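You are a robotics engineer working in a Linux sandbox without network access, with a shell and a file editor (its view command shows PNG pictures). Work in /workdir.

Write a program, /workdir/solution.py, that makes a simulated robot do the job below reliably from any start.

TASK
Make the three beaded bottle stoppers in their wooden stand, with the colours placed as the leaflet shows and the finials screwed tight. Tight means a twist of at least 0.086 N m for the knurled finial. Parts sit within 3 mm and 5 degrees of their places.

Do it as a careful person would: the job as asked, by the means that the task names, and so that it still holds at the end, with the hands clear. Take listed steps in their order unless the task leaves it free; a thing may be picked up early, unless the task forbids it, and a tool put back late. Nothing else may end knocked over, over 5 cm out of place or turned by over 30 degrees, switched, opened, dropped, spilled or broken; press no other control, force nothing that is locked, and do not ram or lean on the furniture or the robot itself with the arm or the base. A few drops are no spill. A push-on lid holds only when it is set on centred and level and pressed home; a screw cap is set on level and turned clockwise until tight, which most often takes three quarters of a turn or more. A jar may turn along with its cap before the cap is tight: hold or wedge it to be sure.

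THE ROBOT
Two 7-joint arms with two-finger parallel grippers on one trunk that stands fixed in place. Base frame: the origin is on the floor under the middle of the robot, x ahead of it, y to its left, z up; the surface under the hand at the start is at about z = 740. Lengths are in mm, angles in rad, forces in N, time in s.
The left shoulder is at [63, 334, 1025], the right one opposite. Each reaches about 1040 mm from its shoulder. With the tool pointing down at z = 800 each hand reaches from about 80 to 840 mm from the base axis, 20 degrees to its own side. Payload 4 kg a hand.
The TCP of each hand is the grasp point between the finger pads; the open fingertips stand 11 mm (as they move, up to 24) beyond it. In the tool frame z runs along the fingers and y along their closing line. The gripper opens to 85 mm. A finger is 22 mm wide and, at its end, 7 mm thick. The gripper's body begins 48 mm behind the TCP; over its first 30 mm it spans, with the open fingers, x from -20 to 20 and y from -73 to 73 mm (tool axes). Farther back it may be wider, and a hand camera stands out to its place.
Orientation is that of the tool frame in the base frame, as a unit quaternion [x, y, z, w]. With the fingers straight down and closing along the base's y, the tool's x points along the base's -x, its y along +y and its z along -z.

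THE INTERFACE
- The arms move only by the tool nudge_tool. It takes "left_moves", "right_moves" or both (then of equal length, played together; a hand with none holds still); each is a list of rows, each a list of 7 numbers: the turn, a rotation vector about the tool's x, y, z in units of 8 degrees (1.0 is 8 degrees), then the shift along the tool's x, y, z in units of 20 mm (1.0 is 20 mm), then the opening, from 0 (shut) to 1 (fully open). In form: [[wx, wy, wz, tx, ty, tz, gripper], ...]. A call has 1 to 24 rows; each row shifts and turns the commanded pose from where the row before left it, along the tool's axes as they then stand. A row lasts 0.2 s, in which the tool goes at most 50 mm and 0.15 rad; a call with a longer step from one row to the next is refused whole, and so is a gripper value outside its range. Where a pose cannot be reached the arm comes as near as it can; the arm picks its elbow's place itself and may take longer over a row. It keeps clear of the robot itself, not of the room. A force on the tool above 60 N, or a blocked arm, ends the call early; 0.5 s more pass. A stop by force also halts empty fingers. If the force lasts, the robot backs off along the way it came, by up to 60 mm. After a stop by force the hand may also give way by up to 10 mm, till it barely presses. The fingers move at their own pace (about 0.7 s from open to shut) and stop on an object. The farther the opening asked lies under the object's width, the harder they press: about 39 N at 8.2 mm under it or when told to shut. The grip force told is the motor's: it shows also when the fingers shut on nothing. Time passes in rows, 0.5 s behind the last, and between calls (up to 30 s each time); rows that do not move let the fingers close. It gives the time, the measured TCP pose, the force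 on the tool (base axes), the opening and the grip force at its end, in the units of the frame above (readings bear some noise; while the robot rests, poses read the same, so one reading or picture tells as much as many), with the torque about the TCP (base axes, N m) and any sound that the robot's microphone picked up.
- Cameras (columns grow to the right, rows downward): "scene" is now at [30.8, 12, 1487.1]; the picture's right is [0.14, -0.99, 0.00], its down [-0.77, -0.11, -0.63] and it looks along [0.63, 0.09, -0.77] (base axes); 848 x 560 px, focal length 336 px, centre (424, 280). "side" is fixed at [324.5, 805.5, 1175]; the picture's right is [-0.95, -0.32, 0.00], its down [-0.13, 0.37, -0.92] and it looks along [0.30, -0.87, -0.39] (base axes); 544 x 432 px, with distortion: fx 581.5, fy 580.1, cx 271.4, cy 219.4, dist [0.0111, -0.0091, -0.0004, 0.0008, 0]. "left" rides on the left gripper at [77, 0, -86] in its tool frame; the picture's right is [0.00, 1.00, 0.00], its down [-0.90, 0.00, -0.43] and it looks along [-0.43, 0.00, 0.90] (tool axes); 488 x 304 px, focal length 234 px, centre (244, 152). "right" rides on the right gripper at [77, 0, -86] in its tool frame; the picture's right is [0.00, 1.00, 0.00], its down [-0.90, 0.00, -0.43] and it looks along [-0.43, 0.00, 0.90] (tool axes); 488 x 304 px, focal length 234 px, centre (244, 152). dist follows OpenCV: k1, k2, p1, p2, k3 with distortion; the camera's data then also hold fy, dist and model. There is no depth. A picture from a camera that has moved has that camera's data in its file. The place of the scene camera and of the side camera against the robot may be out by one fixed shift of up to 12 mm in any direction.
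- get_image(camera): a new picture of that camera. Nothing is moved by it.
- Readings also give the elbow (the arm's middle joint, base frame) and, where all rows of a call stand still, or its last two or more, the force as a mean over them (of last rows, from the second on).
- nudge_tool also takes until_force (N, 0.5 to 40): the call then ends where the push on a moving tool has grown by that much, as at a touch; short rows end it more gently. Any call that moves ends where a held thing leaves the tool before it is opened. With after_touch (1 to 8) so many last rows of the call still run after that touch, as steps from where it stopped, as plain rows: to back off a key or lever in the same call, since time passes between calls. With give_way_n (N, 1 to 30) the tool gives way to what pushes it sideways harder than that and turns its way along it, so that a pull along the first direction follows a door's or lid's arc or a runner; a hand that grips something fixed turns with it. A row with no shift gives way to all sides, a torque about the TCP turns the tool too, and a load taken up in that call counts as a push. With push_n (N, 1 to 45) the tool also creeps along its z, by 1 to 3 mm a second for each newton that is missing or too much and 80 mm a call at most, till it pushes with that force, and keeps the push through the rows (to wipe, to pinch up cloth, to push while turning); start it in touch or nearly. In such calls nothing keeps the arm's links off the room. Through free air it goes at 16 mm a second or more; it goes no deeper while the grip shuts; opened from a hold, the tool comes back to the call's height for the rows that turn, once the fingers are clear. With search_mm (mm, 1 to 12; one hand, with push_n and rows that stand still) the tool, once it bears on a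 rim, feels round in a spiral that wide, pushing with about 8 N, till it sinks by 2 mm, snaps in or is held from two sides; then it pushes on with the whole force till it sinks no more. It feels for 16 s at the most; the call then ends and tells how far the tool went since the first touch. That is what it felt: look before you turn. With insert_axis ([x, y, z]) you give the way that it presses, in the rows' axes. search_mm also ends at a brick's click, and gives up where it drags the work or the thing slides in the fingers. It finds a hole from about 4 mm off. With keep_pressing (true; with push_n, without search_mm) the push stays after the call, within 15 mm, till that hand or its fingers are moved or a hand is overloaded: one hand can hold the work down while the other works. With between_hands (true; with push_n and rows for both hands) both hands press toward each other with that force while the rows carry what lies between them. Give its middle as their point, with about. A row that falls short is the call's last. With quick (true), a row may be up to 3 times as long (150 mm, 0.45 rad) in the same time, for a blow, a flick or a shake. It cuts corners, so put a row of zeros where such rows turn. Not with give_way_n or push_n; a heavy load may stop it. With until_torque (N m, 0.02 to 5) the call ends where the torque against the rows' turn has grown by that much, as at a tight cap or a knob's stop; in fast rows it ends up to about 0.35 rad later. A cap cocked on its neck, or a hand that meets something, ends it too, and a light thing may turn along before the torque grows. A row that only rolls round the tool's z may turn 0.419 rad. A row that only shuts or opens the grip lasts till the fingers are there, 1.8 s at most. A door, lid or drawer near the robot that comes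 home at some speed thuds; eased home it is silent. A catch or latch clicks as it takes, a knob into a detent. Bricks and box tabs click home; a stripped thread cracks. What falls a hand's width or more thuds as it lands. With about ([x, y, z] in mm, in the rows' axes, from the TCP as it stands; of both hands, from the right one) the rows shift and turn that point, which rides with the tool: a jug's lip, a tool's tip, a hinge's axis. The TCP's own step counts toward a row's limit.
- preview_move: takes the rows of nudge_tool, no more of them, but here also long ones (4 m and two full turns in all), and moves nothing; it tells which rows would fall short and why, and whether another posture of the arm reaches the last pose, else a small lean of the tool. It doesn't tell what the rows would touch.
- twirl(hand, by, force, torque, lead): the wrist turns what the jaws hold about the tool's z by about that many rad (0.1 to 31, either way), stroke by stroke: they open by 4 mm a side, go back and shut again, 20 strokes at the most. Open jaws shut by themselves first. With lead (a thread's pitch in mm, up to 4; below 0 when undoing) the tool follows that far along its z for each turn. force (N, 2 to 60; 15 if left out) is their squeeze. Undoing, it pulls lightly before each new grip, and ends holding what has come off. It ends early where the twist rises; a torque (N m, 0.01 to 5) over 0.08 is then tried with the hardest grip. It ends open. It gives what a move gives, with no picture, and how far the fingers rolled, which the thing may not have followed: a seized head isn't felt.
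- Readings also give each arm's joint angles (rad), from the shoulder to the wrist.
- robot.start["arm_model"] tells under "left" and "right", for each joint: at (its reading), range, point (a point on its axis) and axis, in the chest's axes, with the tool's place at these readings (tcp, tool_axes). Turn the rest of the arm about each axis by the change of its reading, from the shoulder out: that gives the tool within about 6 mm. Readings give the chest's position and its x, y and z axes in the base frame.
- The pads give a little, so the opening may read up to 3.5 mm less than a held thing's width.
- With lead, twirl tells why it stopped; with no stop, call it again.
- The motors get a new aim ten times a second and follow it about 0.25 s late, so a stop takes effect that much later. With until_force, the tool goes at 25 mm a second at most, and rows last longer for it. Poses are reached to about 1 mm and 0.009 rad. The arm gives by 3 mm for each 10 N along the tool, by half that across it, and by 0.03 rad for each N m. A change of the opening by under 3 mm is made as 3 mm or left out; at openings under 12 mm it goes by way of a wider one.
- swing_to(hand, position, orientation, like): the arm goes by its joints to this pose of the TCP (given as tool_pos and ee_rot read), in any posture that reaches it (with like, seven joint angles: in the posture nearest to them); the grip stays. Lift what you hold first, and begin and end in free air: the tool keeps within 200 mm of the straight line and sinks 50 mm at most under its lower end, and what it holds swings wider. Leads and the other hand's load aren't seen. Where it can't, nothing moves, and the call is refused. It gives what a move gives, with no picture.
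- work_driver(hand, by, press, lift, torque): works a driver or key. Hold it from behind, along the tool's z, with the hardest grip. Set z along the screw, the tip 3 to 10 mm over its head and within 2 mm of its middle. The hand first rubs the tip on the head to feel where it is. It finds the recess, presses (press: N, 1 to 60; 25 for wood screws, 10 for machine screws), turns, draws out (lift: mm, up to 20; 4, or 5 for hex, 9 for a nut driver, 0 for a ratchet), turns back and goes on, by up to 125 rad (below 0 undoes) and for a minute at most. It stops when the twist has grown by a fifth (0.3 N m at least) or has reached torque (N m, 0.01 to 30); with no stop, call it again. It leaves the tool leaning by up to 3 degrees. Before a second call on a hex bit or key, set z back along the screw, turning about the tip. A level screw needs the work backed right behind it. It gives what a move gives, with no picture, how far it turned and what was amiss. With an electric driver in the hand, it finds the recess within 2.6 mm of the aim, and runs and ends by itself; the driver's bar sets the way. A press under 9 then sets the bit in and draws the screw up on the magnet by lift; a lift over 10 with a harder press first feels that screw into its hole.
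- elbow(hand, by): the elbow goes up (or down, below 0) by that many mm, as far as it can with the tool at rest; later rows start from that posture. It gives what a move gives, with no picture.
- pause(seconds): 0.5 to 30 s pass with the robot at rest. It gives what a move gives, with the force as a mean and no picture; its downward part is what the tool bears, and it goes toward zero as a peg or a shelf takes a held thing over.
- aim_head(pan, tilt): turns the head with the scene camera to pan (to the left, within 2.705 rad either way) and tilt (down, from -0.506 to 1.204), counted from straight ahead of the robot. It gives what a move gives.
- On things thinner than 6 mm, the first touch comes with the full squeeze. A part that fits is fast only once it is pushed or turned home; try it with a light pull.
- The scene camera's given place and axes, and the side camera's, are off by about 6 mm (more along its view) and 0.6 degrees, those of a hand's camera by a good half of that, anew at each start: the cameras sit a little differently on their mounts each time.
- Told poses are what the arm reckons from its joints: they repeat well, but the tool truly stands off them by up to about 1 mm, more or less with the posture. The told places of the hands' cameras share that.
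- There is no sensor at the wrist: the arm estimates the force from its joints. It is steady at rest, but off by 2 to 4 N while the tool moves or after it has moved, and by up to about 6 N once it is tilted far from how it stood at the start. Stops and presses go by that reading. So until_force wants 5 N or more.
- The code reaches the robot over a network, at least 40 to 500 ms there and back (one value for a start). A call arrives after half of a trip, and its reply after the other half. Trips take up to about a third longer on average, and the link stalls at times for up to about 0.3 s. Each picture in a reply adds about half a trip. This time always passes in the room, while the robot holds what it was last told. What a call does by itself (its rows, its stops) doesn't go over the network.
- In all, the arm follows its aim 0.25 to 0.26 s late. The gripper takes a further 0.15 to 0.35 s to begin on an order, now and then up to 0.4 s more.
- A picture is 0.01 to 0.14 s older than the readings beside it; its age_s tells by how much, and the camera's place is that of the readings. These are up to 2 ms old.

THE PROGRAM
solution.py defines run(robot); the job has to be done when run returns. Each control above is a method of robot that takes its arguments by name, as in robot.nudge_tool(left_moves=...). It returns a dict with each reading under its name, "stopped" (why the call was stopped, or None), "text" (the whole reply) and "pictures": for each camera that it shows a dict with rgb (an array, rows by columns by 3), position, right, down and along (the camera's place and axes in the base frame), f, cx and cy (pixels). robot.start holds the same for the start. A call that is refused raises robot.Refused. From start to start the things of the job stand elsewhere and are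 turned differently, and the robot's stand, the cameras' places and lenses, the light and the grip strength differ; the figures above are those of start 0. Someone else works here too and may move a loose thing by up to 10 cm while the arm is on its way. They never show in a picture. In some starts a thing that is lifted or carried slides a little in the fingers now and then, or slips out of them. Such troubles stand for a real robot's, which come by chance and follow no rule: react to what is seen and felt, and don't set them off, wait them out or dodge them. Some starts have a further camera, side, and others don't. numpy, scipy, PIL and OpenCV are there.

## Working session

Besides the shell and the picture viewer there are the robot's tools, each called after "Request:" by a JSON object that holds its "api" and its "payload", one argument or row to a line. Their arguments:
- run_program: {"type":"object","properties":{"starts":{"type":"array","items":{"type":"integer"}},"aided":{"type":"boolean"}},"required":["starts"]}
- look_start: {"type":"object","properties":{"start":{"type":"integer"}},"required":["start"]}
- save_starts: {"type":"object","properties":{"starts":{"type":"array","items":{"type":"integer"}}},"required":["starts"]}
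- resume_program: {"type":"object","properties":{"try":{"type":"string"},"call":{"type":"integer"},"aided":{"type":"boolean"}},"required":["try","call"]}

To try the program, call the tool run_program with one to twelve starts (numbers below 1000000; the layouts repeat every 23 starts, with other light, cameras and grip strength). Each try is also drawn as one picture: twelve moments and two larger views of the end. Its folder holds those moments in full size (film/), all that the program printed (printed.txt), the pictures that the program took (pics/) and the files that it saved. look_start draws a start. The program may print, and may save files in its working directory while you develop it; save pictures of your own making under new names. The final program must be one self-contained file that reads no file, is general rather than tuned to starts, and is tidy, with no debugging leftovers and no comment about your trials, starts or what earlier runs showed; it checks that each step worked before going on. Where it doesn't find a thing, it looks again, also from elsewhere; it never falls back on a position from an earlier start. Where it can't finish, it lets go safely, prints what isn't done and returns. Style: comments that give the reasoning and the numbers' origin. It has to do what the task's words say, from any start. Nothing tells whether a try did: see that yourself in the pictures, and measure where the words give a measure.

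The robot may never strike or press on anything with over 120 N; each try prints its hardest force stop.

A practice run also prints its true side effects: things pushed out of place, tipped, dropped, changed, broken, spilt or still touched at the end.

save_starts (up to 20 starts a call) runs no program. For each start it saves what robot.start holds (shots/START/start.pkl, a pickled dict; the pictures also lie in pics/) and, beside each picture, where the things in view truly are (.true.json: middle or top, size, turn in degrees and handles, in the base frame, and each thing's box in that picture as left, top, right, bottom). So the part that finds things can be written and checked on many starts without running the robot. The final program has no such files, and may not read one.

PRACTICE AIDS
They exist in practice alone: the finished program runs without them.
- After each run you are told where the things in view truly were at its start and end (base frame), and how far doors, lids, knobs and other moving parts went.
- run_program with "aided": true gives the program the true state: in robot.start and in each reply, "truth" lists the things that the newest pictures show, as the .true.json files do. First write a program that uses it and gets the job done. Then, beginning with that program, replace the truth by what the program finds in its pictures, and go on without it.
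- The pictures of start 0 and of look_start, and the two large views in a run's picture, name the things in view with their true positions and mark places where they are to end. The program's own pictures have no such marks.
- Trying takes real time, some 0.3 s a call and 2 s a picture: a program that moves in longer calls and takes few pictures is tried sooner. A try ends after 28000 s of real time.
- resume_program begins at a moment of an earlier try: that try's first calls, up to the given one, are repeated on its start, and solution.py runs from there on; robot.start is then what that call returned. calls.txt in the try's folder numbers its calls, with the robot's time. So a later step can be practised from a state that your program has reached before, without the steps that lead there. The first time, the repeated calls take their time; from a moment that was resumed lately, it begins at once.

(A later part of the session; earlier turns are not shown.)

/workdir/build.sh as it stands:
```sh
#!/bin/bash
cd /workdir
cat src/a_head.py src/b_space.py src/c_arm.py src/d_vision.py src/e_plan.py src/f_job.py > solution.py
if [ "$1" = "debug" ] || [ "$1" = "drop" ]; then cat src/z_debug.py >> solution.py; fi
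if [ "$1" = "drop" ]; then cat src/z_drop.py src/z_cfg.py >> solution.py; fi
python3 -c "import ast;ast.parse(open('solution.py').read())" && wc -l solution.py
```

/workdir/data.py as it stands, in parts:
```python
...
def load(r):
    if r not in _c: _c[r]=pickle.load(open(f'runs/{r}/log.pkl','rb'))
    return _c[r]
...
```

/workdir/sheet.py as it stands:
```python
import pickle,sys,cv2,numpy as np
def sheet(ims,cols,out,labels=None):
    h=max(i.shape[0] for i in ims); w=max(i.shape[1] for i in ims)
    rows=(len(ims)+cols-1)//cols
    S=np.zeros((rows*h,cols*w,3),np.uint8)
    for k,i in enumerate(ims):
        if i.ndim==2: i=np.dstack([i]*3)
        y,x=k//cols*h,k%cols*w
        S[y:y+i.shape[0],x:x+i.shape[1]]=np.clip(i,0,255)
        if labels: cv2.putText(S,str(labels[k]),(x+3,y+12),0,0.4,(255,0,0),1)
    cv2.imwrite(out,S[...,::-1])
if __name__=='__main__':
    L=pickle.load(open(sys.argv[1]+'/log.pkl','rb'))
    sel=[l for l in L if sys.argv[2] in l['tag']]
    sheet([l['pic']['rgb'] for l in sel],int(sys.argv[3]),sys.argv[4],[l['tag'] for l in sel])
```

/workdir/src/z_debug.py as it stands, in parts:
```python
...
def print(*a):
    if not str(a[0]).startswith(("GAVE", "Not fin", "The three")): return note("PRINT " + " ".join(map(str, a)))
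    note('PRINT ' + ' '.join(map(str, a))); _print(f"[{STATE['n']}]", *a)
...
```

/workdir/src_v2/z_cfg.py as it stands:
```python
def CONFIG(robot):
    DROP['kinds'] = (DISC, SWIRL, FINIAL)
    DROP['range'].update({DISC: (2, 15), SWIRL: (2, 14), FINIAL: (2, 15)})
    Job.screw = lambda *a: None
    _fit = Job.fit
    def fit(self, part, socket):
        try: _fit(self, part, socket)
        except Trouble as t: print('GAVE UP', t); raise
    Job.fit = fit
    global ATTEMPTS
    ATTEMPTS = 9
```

```bash
cd /workdir; md5sum solution.py; head -c 600 runs/022_start115/calls.txt; echo; grep -n -i -E "twirl|left the tool|search" runs/022_start115/calls.txt | cut -c1-260 | head -30; echo; grep -n -i -E "twirl|left the tool|search" runs/022_start211/calls.txt | cut -c1-260 | head -30
```

```text
516975e4b8ff346d3b8111c9621d7f78  solution.py
1 7.7 s swing_to
2 15.1 s swing_to
3 16.6 s aim_head
4 16.9 s get_image
5 29.5 s nudge_tool
6 29.8 s get_image
7 35.8 s nudge_tool
8 36.0 s get_image
9 42.0 s nudge_tool
10 45.2 s nudge_tool
11 45.4 s get_image
12 51.0 s nudge_tool
13 54.6 s nudge_tool
14 55.9 s nudge_tool
15 59.2 s nudge_tool
16 59.5 s get_image
17 64.4 s nudge_tool
18 64.6 s get_image
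19 67.9 s nudge_tool
20 68.1 s get_image
21 75.2 s nudge_tool
22 78.6 s nudge_tool
23 78.8 s get_image
24 84.1 s nudge_tool
25 84.3 s get_image
26 90.2 s nudge_tool
27 93.4 s nudge_tool
28 93.7 s get_image
29 99.9 s nudge_tool
30 103.5 s nudge_
351:351 772.4 s twirl
352:352 842.7 s twirl
353:353 892.3 s twirl
413:413 1076.1 s twirl
414:414 1147.0 s twirl
415:415 1196.0 s twirl
586:586 1610.5 s twirl
587:587 1681.8 s twirl
588:588 1730.8 s twirl

371:371 771.8 s twirl
372:372 843.0 s twirl
373:373 892.8 s twirl
431:431 1063.0 s twirl
432:432 1133.5 s twirl
433:433 1183.0 s twirl
461:461 1290.6 s twirl
462:462 1361.2 s twirl
463:463 1409.4 s twirl
```

View /workdir/runs/022_start115/film.png

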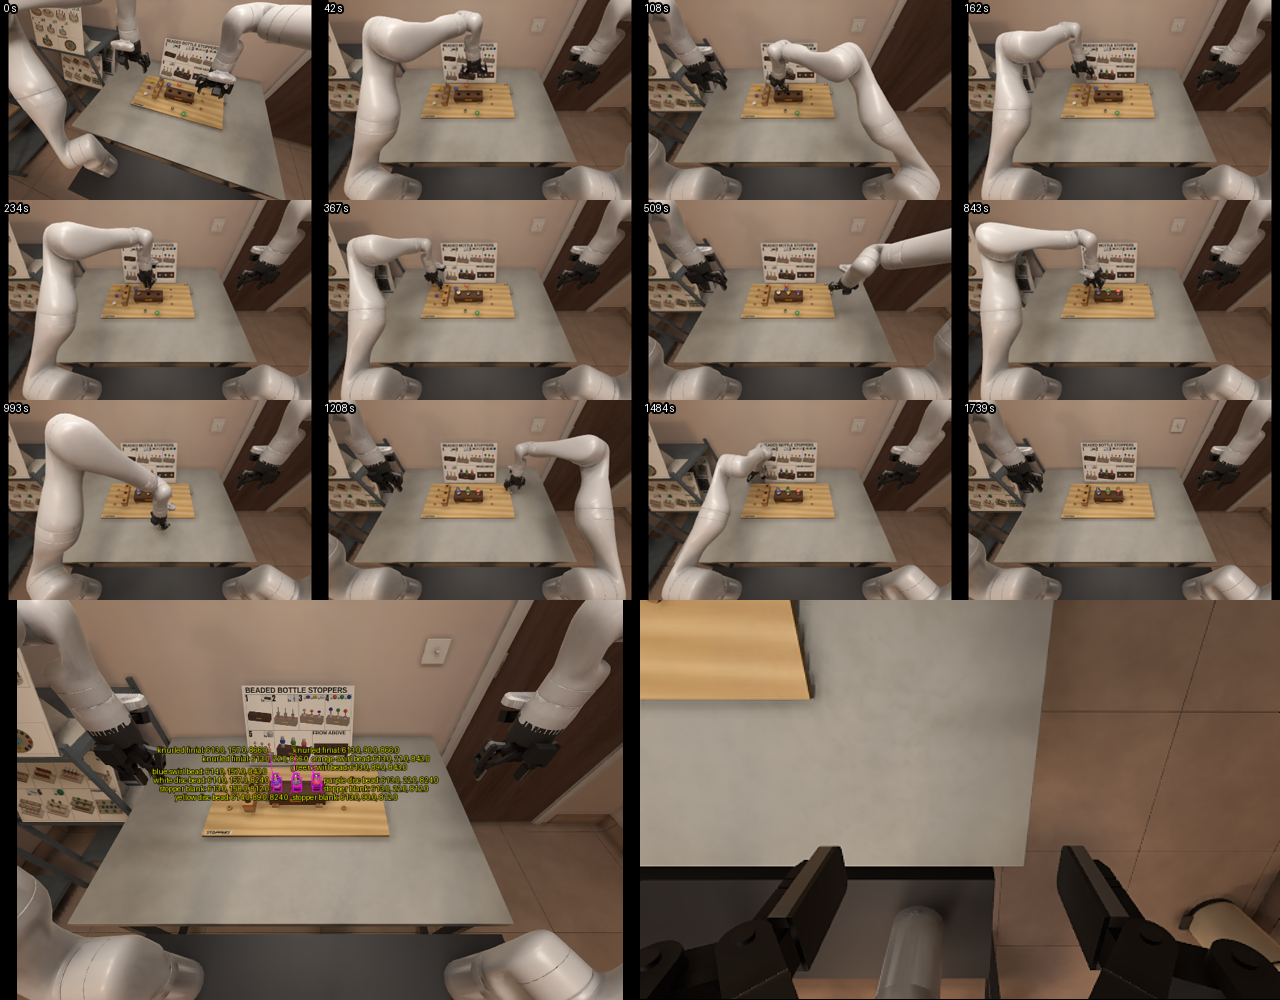

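```bash
cd /workdir && cat > y16.py <<'E'
import sys,glob,os,cv2,json
from sheet import sheet
run,a,b=sys.argv[1],int(sys.argv[2]),int(sys.argv[3]); skip=[tuple(map(int,x.split('-'))) for x in sys.argv[4:]]
fs=sorted(((int(os.path.basename(f).split('_')[0]),f) for f in glob.glob(f'runs/{run}/pics/*.png')))
fs=[(n,f) for n,f in fs if a<=n<=b and not any(x<=n<=y for x,y in skip)]
print([(n,json.load(open(f[:-3]+'json'))['position']) for n,f in fs])
sheet([cv2.resize(cv2.imread(f)[...,::-1],(366,228),interpolation=cv2.INTER_AREA) for n,f in fs[:20]],4,'v/y16.png',[os.path.basename(f) for n,f in fs[:20]])
E
python3 y16.py 022_start115 416 590
```

```text
[(417, [833.6, -175.3, 898.2]), (431, [430.7, 67.8, 881.4]), (433, [402.8, -62.3, 881.6]), (436, [304.1, 26.9, 881.8]), (439, [433.2, -45.5, 880.5]), (441, [304.0, -8.1, 880.4]), (444, [397.3, 85.5, 880.9]), (448, [430.4, -45.2, 882.9]), (475, [750.5, -221.0, 880.9]), (477, [648.8, -301.2, 880.5]), (480, [626.0, -170.1, 880.5]), (485, [670.0, -160.2, 883.1]), (503, [550.5, 130.5, 1057.4]), (505, [698.9, 127.3, 1058.2]), (507, [700.3, 307.9, 1056.4]), (509, [550.1, 309.0, 1056.7]), (512, [555.6, -21.1, 1057.6]), (514, [704.1, -17.3, 1059.6]), (516, [734.2, -218.6, 1058.3]), (518, [555.9, -219.8, 1058.5]), (522, [823.9, 74.2, 896.7]), (527, [682.9, 68.0, 862.5]), (531, [755.0, 175.5, 881.4]), (533, [755.2, 44.1, 896.1]), (536, [821.6, 125.1, 890.4]), (540, [550.1, 128.0, 1056.6]), (542, [701.2, 128.8, 1056.4]), (544, [699.3, 309.5, 1056.6]), (546, [549.1, 308.2, 1056.5]), (548, [649.4, 509.6, 1056.4]), (550, [478.9, 417.1, 1057.3]), (552, [480.5, 149.2, 1058.8]), (555, [553.4, -20.5, 1058.0]), (557, [704.7, -18.4, 1059.1]), (559, [733.9, -217.7, 1057.8]), (561, [552.6, -219.1, 1056.9]), (563, [655.0, -389.3, 1056.9]), (565, [484.5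, -309.1, 1057.0]), (567, [485.4, -38.1, 1059.0]), (571, [824.8, 75.5, 898.2]), (577, [684.9, 69.9, 861.8]), (582, [756.1, 178.1, 880.7]), (584, [756.9, 46.1, 896.8]), (586, [824.4, 127.5, 891.1])]
```

View /workdir/v/y16.png

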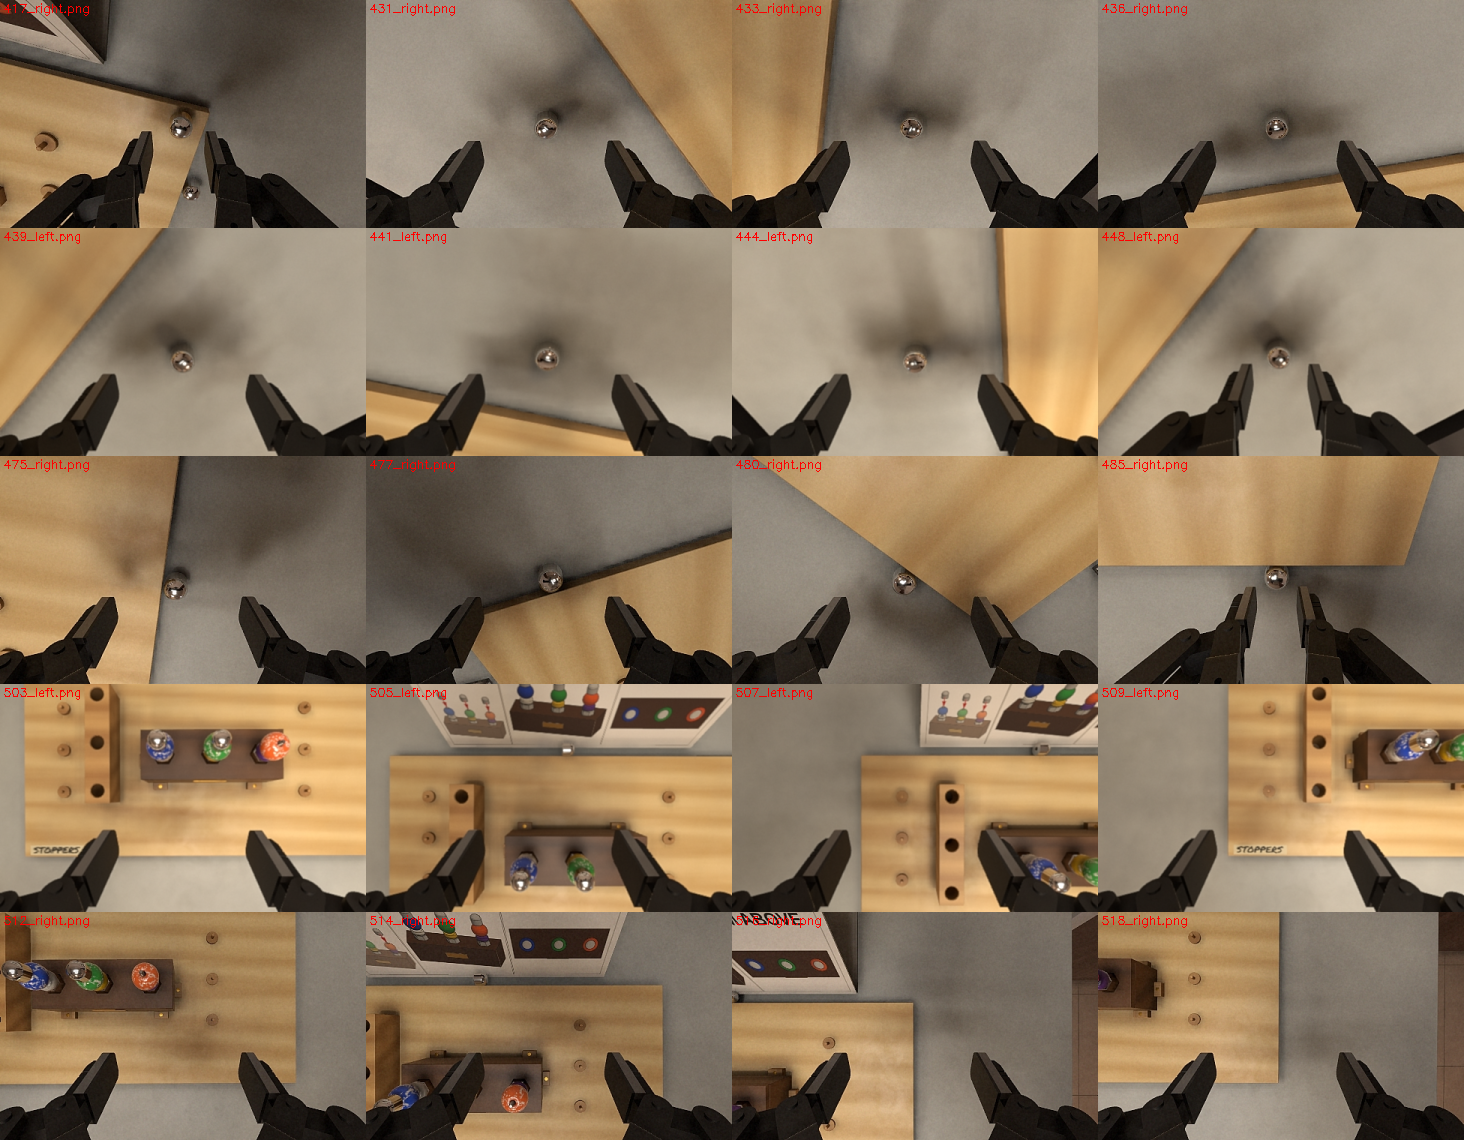

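```bash
cd /workdir && cp solution.py final_v1.py && rm -rf src_v3 && cp -r src src_v3 && ./build.sh debug
```

```text
1501 solution.py
```

Request:
{"api": "run_program", "payload": {
  "starts": [115,139,187,211,307],
  "aided": true
}}

```text
start 115: the program ran to its end; ended at 1442 s after 438 calls; force stops 0; side effects: none; picture: runs/023_start115/film.png
truly, at the start (base frame, mm): stopper blank middle [703.0, 255.0, 810.0], turned -90.0 degrees; white disc bead middle [563.0, 330.0, 766.0], turned -90.0 degrees; blue swirl bead middle [706.0, 194.0, 767.0], turned -49.0 degrees; stopper blank middle [633.0, 255.0, 810.0], turned -90.0 degrees; yellow disc bead middle [703.0, 330.0, 766.0], turned -90.0 degrees; green swirl bead middle [481.0, 28.0, 767.0], turned -125.0 degrees; stopper blank middle [563.0, 255.0, 810.0], turned -90.0 degrees; purple disc bead middle [633.0, 330.0, 766.0], turned -90.0 degrees; orange swirl bead middle [737.0, 116.0, 767.0], turned -24.0 degrees; knurled finial middle [669.0, -232.0, 750.0], turned 9.0 degrees; knurled finial middle [758.0, -196.0, 764.0], turned 0.0 degrees; knurled finial middle [499.0, 108.0, 764.0], turned -170.0 degrees; stopper stand middle [613.0, 90.0, 781.0], turned -90.0 degrees; stopper board middle [613.0, 90.0, 769.0], turned -90.0 degrees
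truly, at the end (base frame, mm): stopper blank middle [613.0, 158.0, 812.0], turned -91.0 degrees; white disc bead middle [613.0, 158.0, 824.0], turned -106.0 degrees; blue swirl bead middle [613.0, 158.0, 843.0], turned -125.0 degrees; stopper blank middle [613.0, 90.0, 812.0], turned -90.0 degrees; yellow disc bead middle [614.0, 90.0, 824.0], turned -104.0 degrees; green swirl bead middle [614.0, 90.0, 843.0], turned -125.0 degrees; stopper blank middle [612.0, 22.0, 812.0], turned -89.0 degrees; purple disc bead middle [613.0, 22.0, 824.0], turned -119.0 degrees; orange swirl bead middle [613.0, 23.0, 843.0], turned -38.0 degrees; knurled finial middle [612.0, 22.0, 866.0], turned -58.0 degrees; knurled finial middle [613.0, 90.0, 866.0], turned 37.0 degrees; knurled finial middle [613.0, 158.0, 866.0], turned -149.0 degrees
[438] The three stoppers are built and tight.

start 139: the program ran to its end; ended at 1359 s after 465 calls; force stops 0; side effects: none; picture: runs/023_start139/film.png
truly, at the start (base frame, mm): stopper blank middle [753.0, 105.0, 810.0], turned -90.0 degrees; white disc bead middle [613.0, 180.0, 766.0], turned -90.0 degrees; blue swirl bead middle [753.0, -127.0, 767.0], turned 82.0 degrees; stopper blank middle [683.0, 105.0, 810.0], turned -90.0 degrees; yellow disc bead middle [753.0, 180.0, 766.0], turned -90.0 degrees; green swirl bead middle [572.0, -49.0, 767.0], turned 127.0 degrees; stopper blank middle [613.0, 105.0, 810.0], turned -90.0 degrees; purple disc bead middle [683.0, 180.0, 766.0], turned -90.0 degrees; orange swirl bead middle [777.0, -13.0, 767.0], turned -154.0 degrees; knurled finial middle [649.0, -422.0, 751.0], turned 9.0 degrees; knurled finial middle [740.0, -345.0, 764.0], turned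 172.0 degrees; knurled finial middle [546.0, -154.0, 764.0], turned -121.0 degrees; stopper stand middle [663.0, -60.0, 781.0], turned -90.0 degrees; stopper board middle [663.0, -60.0, 769.0], turned -90.0 degrees
truly, at the end (base frame, mm): stopper blank middle [664.0, 8.0, 812.0], turned -88.0 degrees; white disc bead middle [664.0, 8.0, 824.0], turned -106.0 degrees; blue swirl bead middle [664.0, 8.0, 843.0], turned 85.0 degrees; stopper blank middle [663.0, -60.0, 812.0], turned -88.0 degrees; yellow disc bead middle [664.0, -59.0, 824.0], turned -118.0 degrees; green swirl bead middle [663.0, -60.0, 843.0], turned 173.0 degrees; stopper blank middle [663.0, -128.0, 812.0], turned -89.0 degrees; purple disc bead middle [663.0, -128.0, 824.0], turned -105.0 degrees; orange swirl bead middle [663.0, -127.0, 843.0], turned -167.0 degrees; knurled finial middle [663.0, -128.0, 866.0], turned 8.0 degrees; knurled finial middle [663.0, -60.0, 866.0], turned 171.0 degrees; knurled finial middle [664.0, 8.0, 866.0], turned -119.0 degrees
[465] The three stoppers are built and tight.

start 187: the program ran to its end; ended at 1481 s after 491 calls; force stops 0; side effects: none; picture: runs/023_start187/film.png
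truly, at the start (base frame, mm): stopper blank middle [703.0, 255.0, 810.0], turned -90.0 degrees; white disc bead middle [563.0, 330.0, 766.0], turned -90.0 degrees; blue swirl bead middle [743.0, 192.0, 767.0], turned 81.0 degrees; stopper blank middle [633.0, 255.0, 810.0], turned -90.0 degrees; yellow disc bead middle [703.0, 330.0, 766.0], turned -90.0 degrees; green swirl bead middle [519.0, -161.0, 767.0], turned 98.0 degrees; stopper blank middle [563.0, 255.0, 810.0], turned -90.0 degrees; purple disc bead middle [633.0, 330.0, 766.0], turned -90.0 degrees; orange swirl bead middle [751.0, -96.0, 767.0], turned 18.0 degrees; knurled finial middle [824.0, -185.0, 750.0], turned -90.0 degrees; knurled finial middle [723.0, -152.0, 764.0], turned 93.0 degrees; knurled finial middle [492.0, -61.0, 764.0], turned -79.0 degrees; stopper stand middle [613.0, 90.0, 781.0], turned -90.0 degrees; stopper board middle [613.0, 90.0, 769.0], turned -90.0 degrees
truly, at the end (base frame, mm): stopper blank middle [613.0, 158.0, 812.0], turned -90.0 degrees; white disc bead middle [614.0, 159.0, 824.0], turned -105.0 degrees; blue swirl bead middle [614.0, 158.0, 843.0], turned 79.0 degrees; stopper blank middle [612.0, 90.0, 812.0], turned -90.0 degrees; yellow disc bead middle [613.0, 90.0, 824.0], turned -107.0 degrees; green swirl bead middle [613.0, 90.0, 843.0], turned 111.0 degrees; stopper blank middle [612.0, 22.0, 812.0], turned -90.0 degrees; purple disc bead middle [612.0, 22.0, 824.0], turned -120.0 degrees; orange swirl bead middle [613.0, 22.0, 843.0], turned 33.0 degrees; knurled finial middle [612.0, 22.0, 866.0], turned 166.0 degrees; knurled finial middle [612.0, 90.0, 866.0], turned 126.0 degrees; knurled finial middle [613.0, 158.0, 866.0], turned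 -61.0 degrees
[491] The three stoppers are built and tight.

start 211: the program ran to its end; ended at 1445 s after 515 calls; force stops 0; side effects: none; picture: runs/023_start211/film.png
truly, at the start (base frame, mm): stopper blank middle [753.0, 205.0, 810.0], turned -90.0 degrees; white disc bead middle [613.0, 280.0, 766.0], turned -90.0 degrees; blue swirl bead middle [738.0, 142.0, 767.0], turned 69.0 degrees; stopper blank middle [683.0, 205.0, 810.0], turned -90.0 degrees; yellow disc bead middle [753.0, 280.0, 766.0], turned -90.0 degrees; green swirl bead middle [540.0, -130.0, 767.0], turned 81.0 degrees; stopper blank middle [613.0, 205.0, 810.0], turned -90.0 degrees; purple disc bead middle [683.0, 280.0, 766.0], turned -90.0 degrees; orange swirl bead middle [658.0, -157.0, 767.0], turned 101.0 degrees; knurled finial middle [867.0, -241.0, 751.0], turned -74.0 degrees; knurled finial middle [655.0, -207.0, 764.0], turned 29.0 degrees; knurled finial middle [547.0, -233.0, 764.0], turned 138.0 degrees; stopper stand middle [663.0, 40.0, 781.0], turned -90.0 degrees; stopper board middle [663.0, 40.0, 769.0], turned -90.0 degrees
truly, at the end (base frame, mm): stopper blank middle [663.0, 108.0, 812.0], turned -88.0 degrees; white disc bead middle [663.0, 109.0, 824.0], turned -90.0 degrees; blue swirl bead middle [663.0, 108.0, 843.0], turned 11.0 degrees; stopper blank middle [663.0, 40.0, 812.0], turned -90.0 degrees; yellow disc bead middle [664.0, 39.0, 824.0], turned -106.0 degrees; green swirl bead middle [663.0, 39.0, 843.0], turned 94.0 degrees; stopper blank middle [663.0, -28.0, 812.0], turned -89.0 degrees; purple disc bead middle [664.0, -28.0, 824.0], turned -106.0 degrees; orange swirl bead middle [663.0, -28.0, 843.0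], turned 88.0 degrees; knurled finial middle [663.0, 40.0, 866.0], turned 57.0 degrees; knurled finial middle [663.0, 108.0, 866.0], turned 65.0 degrees; knurled finial middle [663.0, -28.0, 866.0], turned 141.0 degrees
[515] The three stoppers are built and tight.

start 307: the program ran to its end; ended at 1535 s after 461 calls; force stops 0; side effects: none; picture: runs/023_start307/film.png
truly, at the start (base frame, mm): stopper blank middle [753.0, 255.0, 810.0], turned -90.0 degrees; white disc bead middle [613.0, 330.0, 766.0], turned -90.0 degrees; blue swirl bead middle [703.0, -55.0, 767.0], turned 77.0 degrees; stopper blank middle [683.0, 255.0, 810.0], turned -90.0 degrees; yellow disc bead middle [753.0, 330.0, 766.0], turned -90.0 degrees; green swirl bead middle [567.0, -236.0, 753.0], turned 169.0 degrees; stopper blank middle [613.0, 255.0, 810.0], turned -90.0 degrees; purple disc bead middle [683.0, 330.0, 766.0], turned -90.0 degrees; orange swirl bead middle [744.0, -113.0, 767.0], turned -23.0 degrees; knurled finial middle [656.0, -266.0, 750.0], turned 0.0 degrees; knurled finial middle [772.0, -232.0, 750.0], turned 43.0 degrees; knurled finial middle [519.0, -19.0, 764.0], turned -178.0 degrees; stopper stand middle [663.0, 90.0, 781.0], turned -90.0 degrees; stopper board middle [663.0, 90.0, 769.0], turned -90.0 degrees
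truly, at the end (base frame, mm): stopper blank middle [664.0, 159.0, 812.0], turned -89.0 degrees; white disc bead middle [664.0, 158.0, 824.0], turned -105.0 degrees; blue swirl bead middle [664.0, 159.0, 843.0], turned 63.0 degrees; stopper blank middle [663.0, 91.0, 812.0], turned -90.0 degrees; yellow disc bead middle [664.0, 91.0, 824.0], turned -104.0 degrees; green swirl bead middle [664.0, 91.0, 843.0], turned -130.0 degrees; stopper blank middle [663.0, 23.0, 812.0], turned -91.0 degrees; purple disc bead middle [663.0, 23.0, 824.0], turned -121.0 degrees; orange swirl bead middle [663.0, 23.0, 843.0], turned -25.0 degrees; knurled finial middle [663.0, 23.0, 866.0], turned 25.0 degrees; knurled finial middle [663.0, 91.0, 866.0], turned 1.0 degrees; knurled finial middle [664.0, 159.0, 866.0], turned -173.0 degrees
[461] The three stoppers are built and tight.
```

```bash
cd /workdir && ./build.sh && md5sum solution.py final_v1.py; for s in 115 139 187 211 307; do echo "== $s"; grep -v -E "like|twirl|survey" runs/023_start$s/notes.txt | grep -B5 -E "PRINT|left the tool" | grep -v "three stoppers" | cut -c1-175 | head -n -5; done
```

```text
1427 solution.py
516975e4b8ff346d3b8111c9621d7f78  solution.py
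516975e4b8ff346d3b8111c9621d7f78  final_v1.py
== 115
[270] inspect left orange swirl bead [736.  115.3 766.7] ax [0. 0. 1.] err [-1.  -0.7 -0.3] tilt 0
[270] move left fits True pitch 0->0 spread 18 hold [ 0.   0.  14.5] to [611.8  21.3 857.2]
[275] picked orange swirl bead opening 32.5 load [-0.3  0.  15. ]
[280] set down off [0.4 0.4 0.1] stop False
[286] seated True err [-1.2 -0.7 -0.3] tilt 0
[301] PRINT the steel finial is not at [500. 107. 764.]
--
== 139
[255] inspect right green swirl bead [572.1 -49.9 766.3] ax [0. 0. 1.] err [ 0.1 -0.9 -0.7] tilt 0
[255] move right fits True pitch 0->0 spread 18 hold [ 0.   0.  14.5] to [662.9 -60.9 856.8]
[265] picked green swirl bead opening 32.6 load [ 0.2 -0.  15.5]
[273] set down off [0.1 0.4 0.5] stop False
[279] seated True err [-0.1 -0.9 -0.7] tilt 0
[294] PRINT the orange swirl bead is not at [774. -15. 767.]
--
== 187
[194] inspect left purple disc bead [631.8 330.3 765.4] ax [0. 0. 1.] err [-1.2  0.3 -0.6] tilt 0
[194] move left fits True pitch 0->0 spread 18 hold [ 0.  0. 19.] to [611.9  22.8 842.4]
[199] picked purple disc bead opening 26.8 load [ 0.  -0.  19.9]
[206] set down off [-0.7 -0.3  0.6] stop False
[212] seated True err [-0.1  1.8 -0.6] tilt 0
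[230] PRINT the blue swirl bead is not at [742. 195. 766.]
--
== 211
[108] set down off [0.1 0.1 0.3] stop False
[114] seated True err [ 0.2 -1.3 -0.4] tilt 0
[118] inspect left steel blank [614.1 203.3 806.6] ax [0. 0. 1.] err [ 1.1 -1.7 -0.4] tilt 0
[118] move left fits True pitch 10->10 spread 18 hold [ 0.  -0.  24.7] to [659.6 -28.2 834.3]
[123] picked steel blank opening 24.1 load [-0.3  0.  25.2]
[124]   nudge_tool {} -> stopped in row 4 (left hand): the held thing left the tool; the commanded pose is now the measured one pos [610.8 205.4 885.7] rolled None open 0.0
[126] PRINT the part left the fingers
--
[434] set down off [ 0.8 -0.3 -0.2] stop False
[446] screw True
[456] inspect right steel finial [ 546.7 -232.6  763.7] ax [0. 0. 1.] err [-0.3  0.4 -0.3] tilt 0
[456] move right fits True pitch 0->0 spread 18 hold [ 0.   0.  16.8] to [662.7 -27.1 882.5]
[461] picked steel finial opening 20.4 load [-0.   0.  16.8]
[463]   nudge_tool {} -> stopped in row 4 (right hand): the held thing left the tool; the commanded pose is now the measured one pos [ 587.5 -160.4  837. ] rolled None open 0.
[465] PRINT the steel finial has slipped
== 307
[275] inspect right orange swirl bead [ 744.1 -113.6  766.4] ax [0. 0. 1.] err [ 0.1 -0.6 -0.6] tilt 0
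[275] move right fits True pitch 10->10 spread 18 hold [-0.  -0.  14.5] to [660.7  20.4 856.7]
[280] picked orange swirl bead opening 32.4 load [-0.  -0.  15.1]
[285] set down off [ 0.5 -0.  -0. ] stop False
[291] seated True err [-0.1 -0.3 -0.6] tilt 0
[303] PRINT the steel finial is not at [ 404. -145.  750.]
--
```

```bash
cd /workdir && python3 - <<'E'
import pickle,re,numpy as np
for s in (115,139,187,211,307):
    N=open(f'runs/023_start{s}/notes.txt').read(); L=pickle.load(open(f'runs/023_start{s}/log.pkl','rb'))
    for m in re.finditer(r'\[(\d+)\] PRINT the \w+ (\w+).* is not at \[([^\]]*)\]',N):
        n=int(m[1]); p=np.array(m[3].split(),float)
        def near(a,b): 
            ts=[t for e in L[a:b] if 'pic' in e for t in e['truth'] or [] if m[2] in t['name']]
            return min((round(float(np.linalg.norm(np.array(t['centre'])[:2]-p[:2]))) for t in ts),default=None)
        print(s,m[0][:70],'| nearest true before:',near(0,n-25),'mm, at the look:',near(n-3,n),'mm')
    for k in ('inspect','seated','pick'):
        v=[np.mean(list(map(float,x.split()))) for x in re.findall(rf'like {k} ([-\d. ]+)',N)]
        print('   ',k,np.round(sorted(v)[:5],2))
E
```

```text
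115 [301] PRINT the steel finial is not at [500. 107. 764.] | nearest true before: 1 mm, at the look: 64 mm
    inspect [0.06 0.49 0.5  0.57 0.57]
    seated [0.68 0.68 0.69 0.7  0.72]
    pick [0.46 0.52 0.52 0.53 0.54]
139 [294] PRINT the orange swirl bead is not at [774. -15. 767.] | nearest true before: 4 mm, at the look: 70 mm
    inspect [0.32 0.42 0.43 0.54 0.54]
    seated [0.66 0.7  0.71 0.72 0.73]
    pick [0.3  0.31 0.38 0.44 0.47]
187 [230] PRINT the blue swirl bead is not at [742. 195. 766.] | nearest true before: 3 mm, at the look: 101 mm
    inspect [0.18 0.5  0.53 0.53 0.54]
    seated [0.68 0.7  0.72 0.74 0.76]
    pick [0.44 0.45 0.46 0.5  0.5 ]
    inspect [0.46 0.47 0.52 0.53 0.53]
    seated [0.45 0.53 0.66 0.76 0.76]
    pick [0.35 0.41 0.43 0.44 0.45]
307 [303] PRINT the steel finial is not at [ 404. -145.  750.] | nearest true before: 171 mm, at the look: 171 mm
    inspect [0.06 0.48 0.49 0.5  0.55]
    seated [0.5  0.62 0.68 0.74 0.74]
    pick [0.39 0.4  0.4  0.43 0.48]
```

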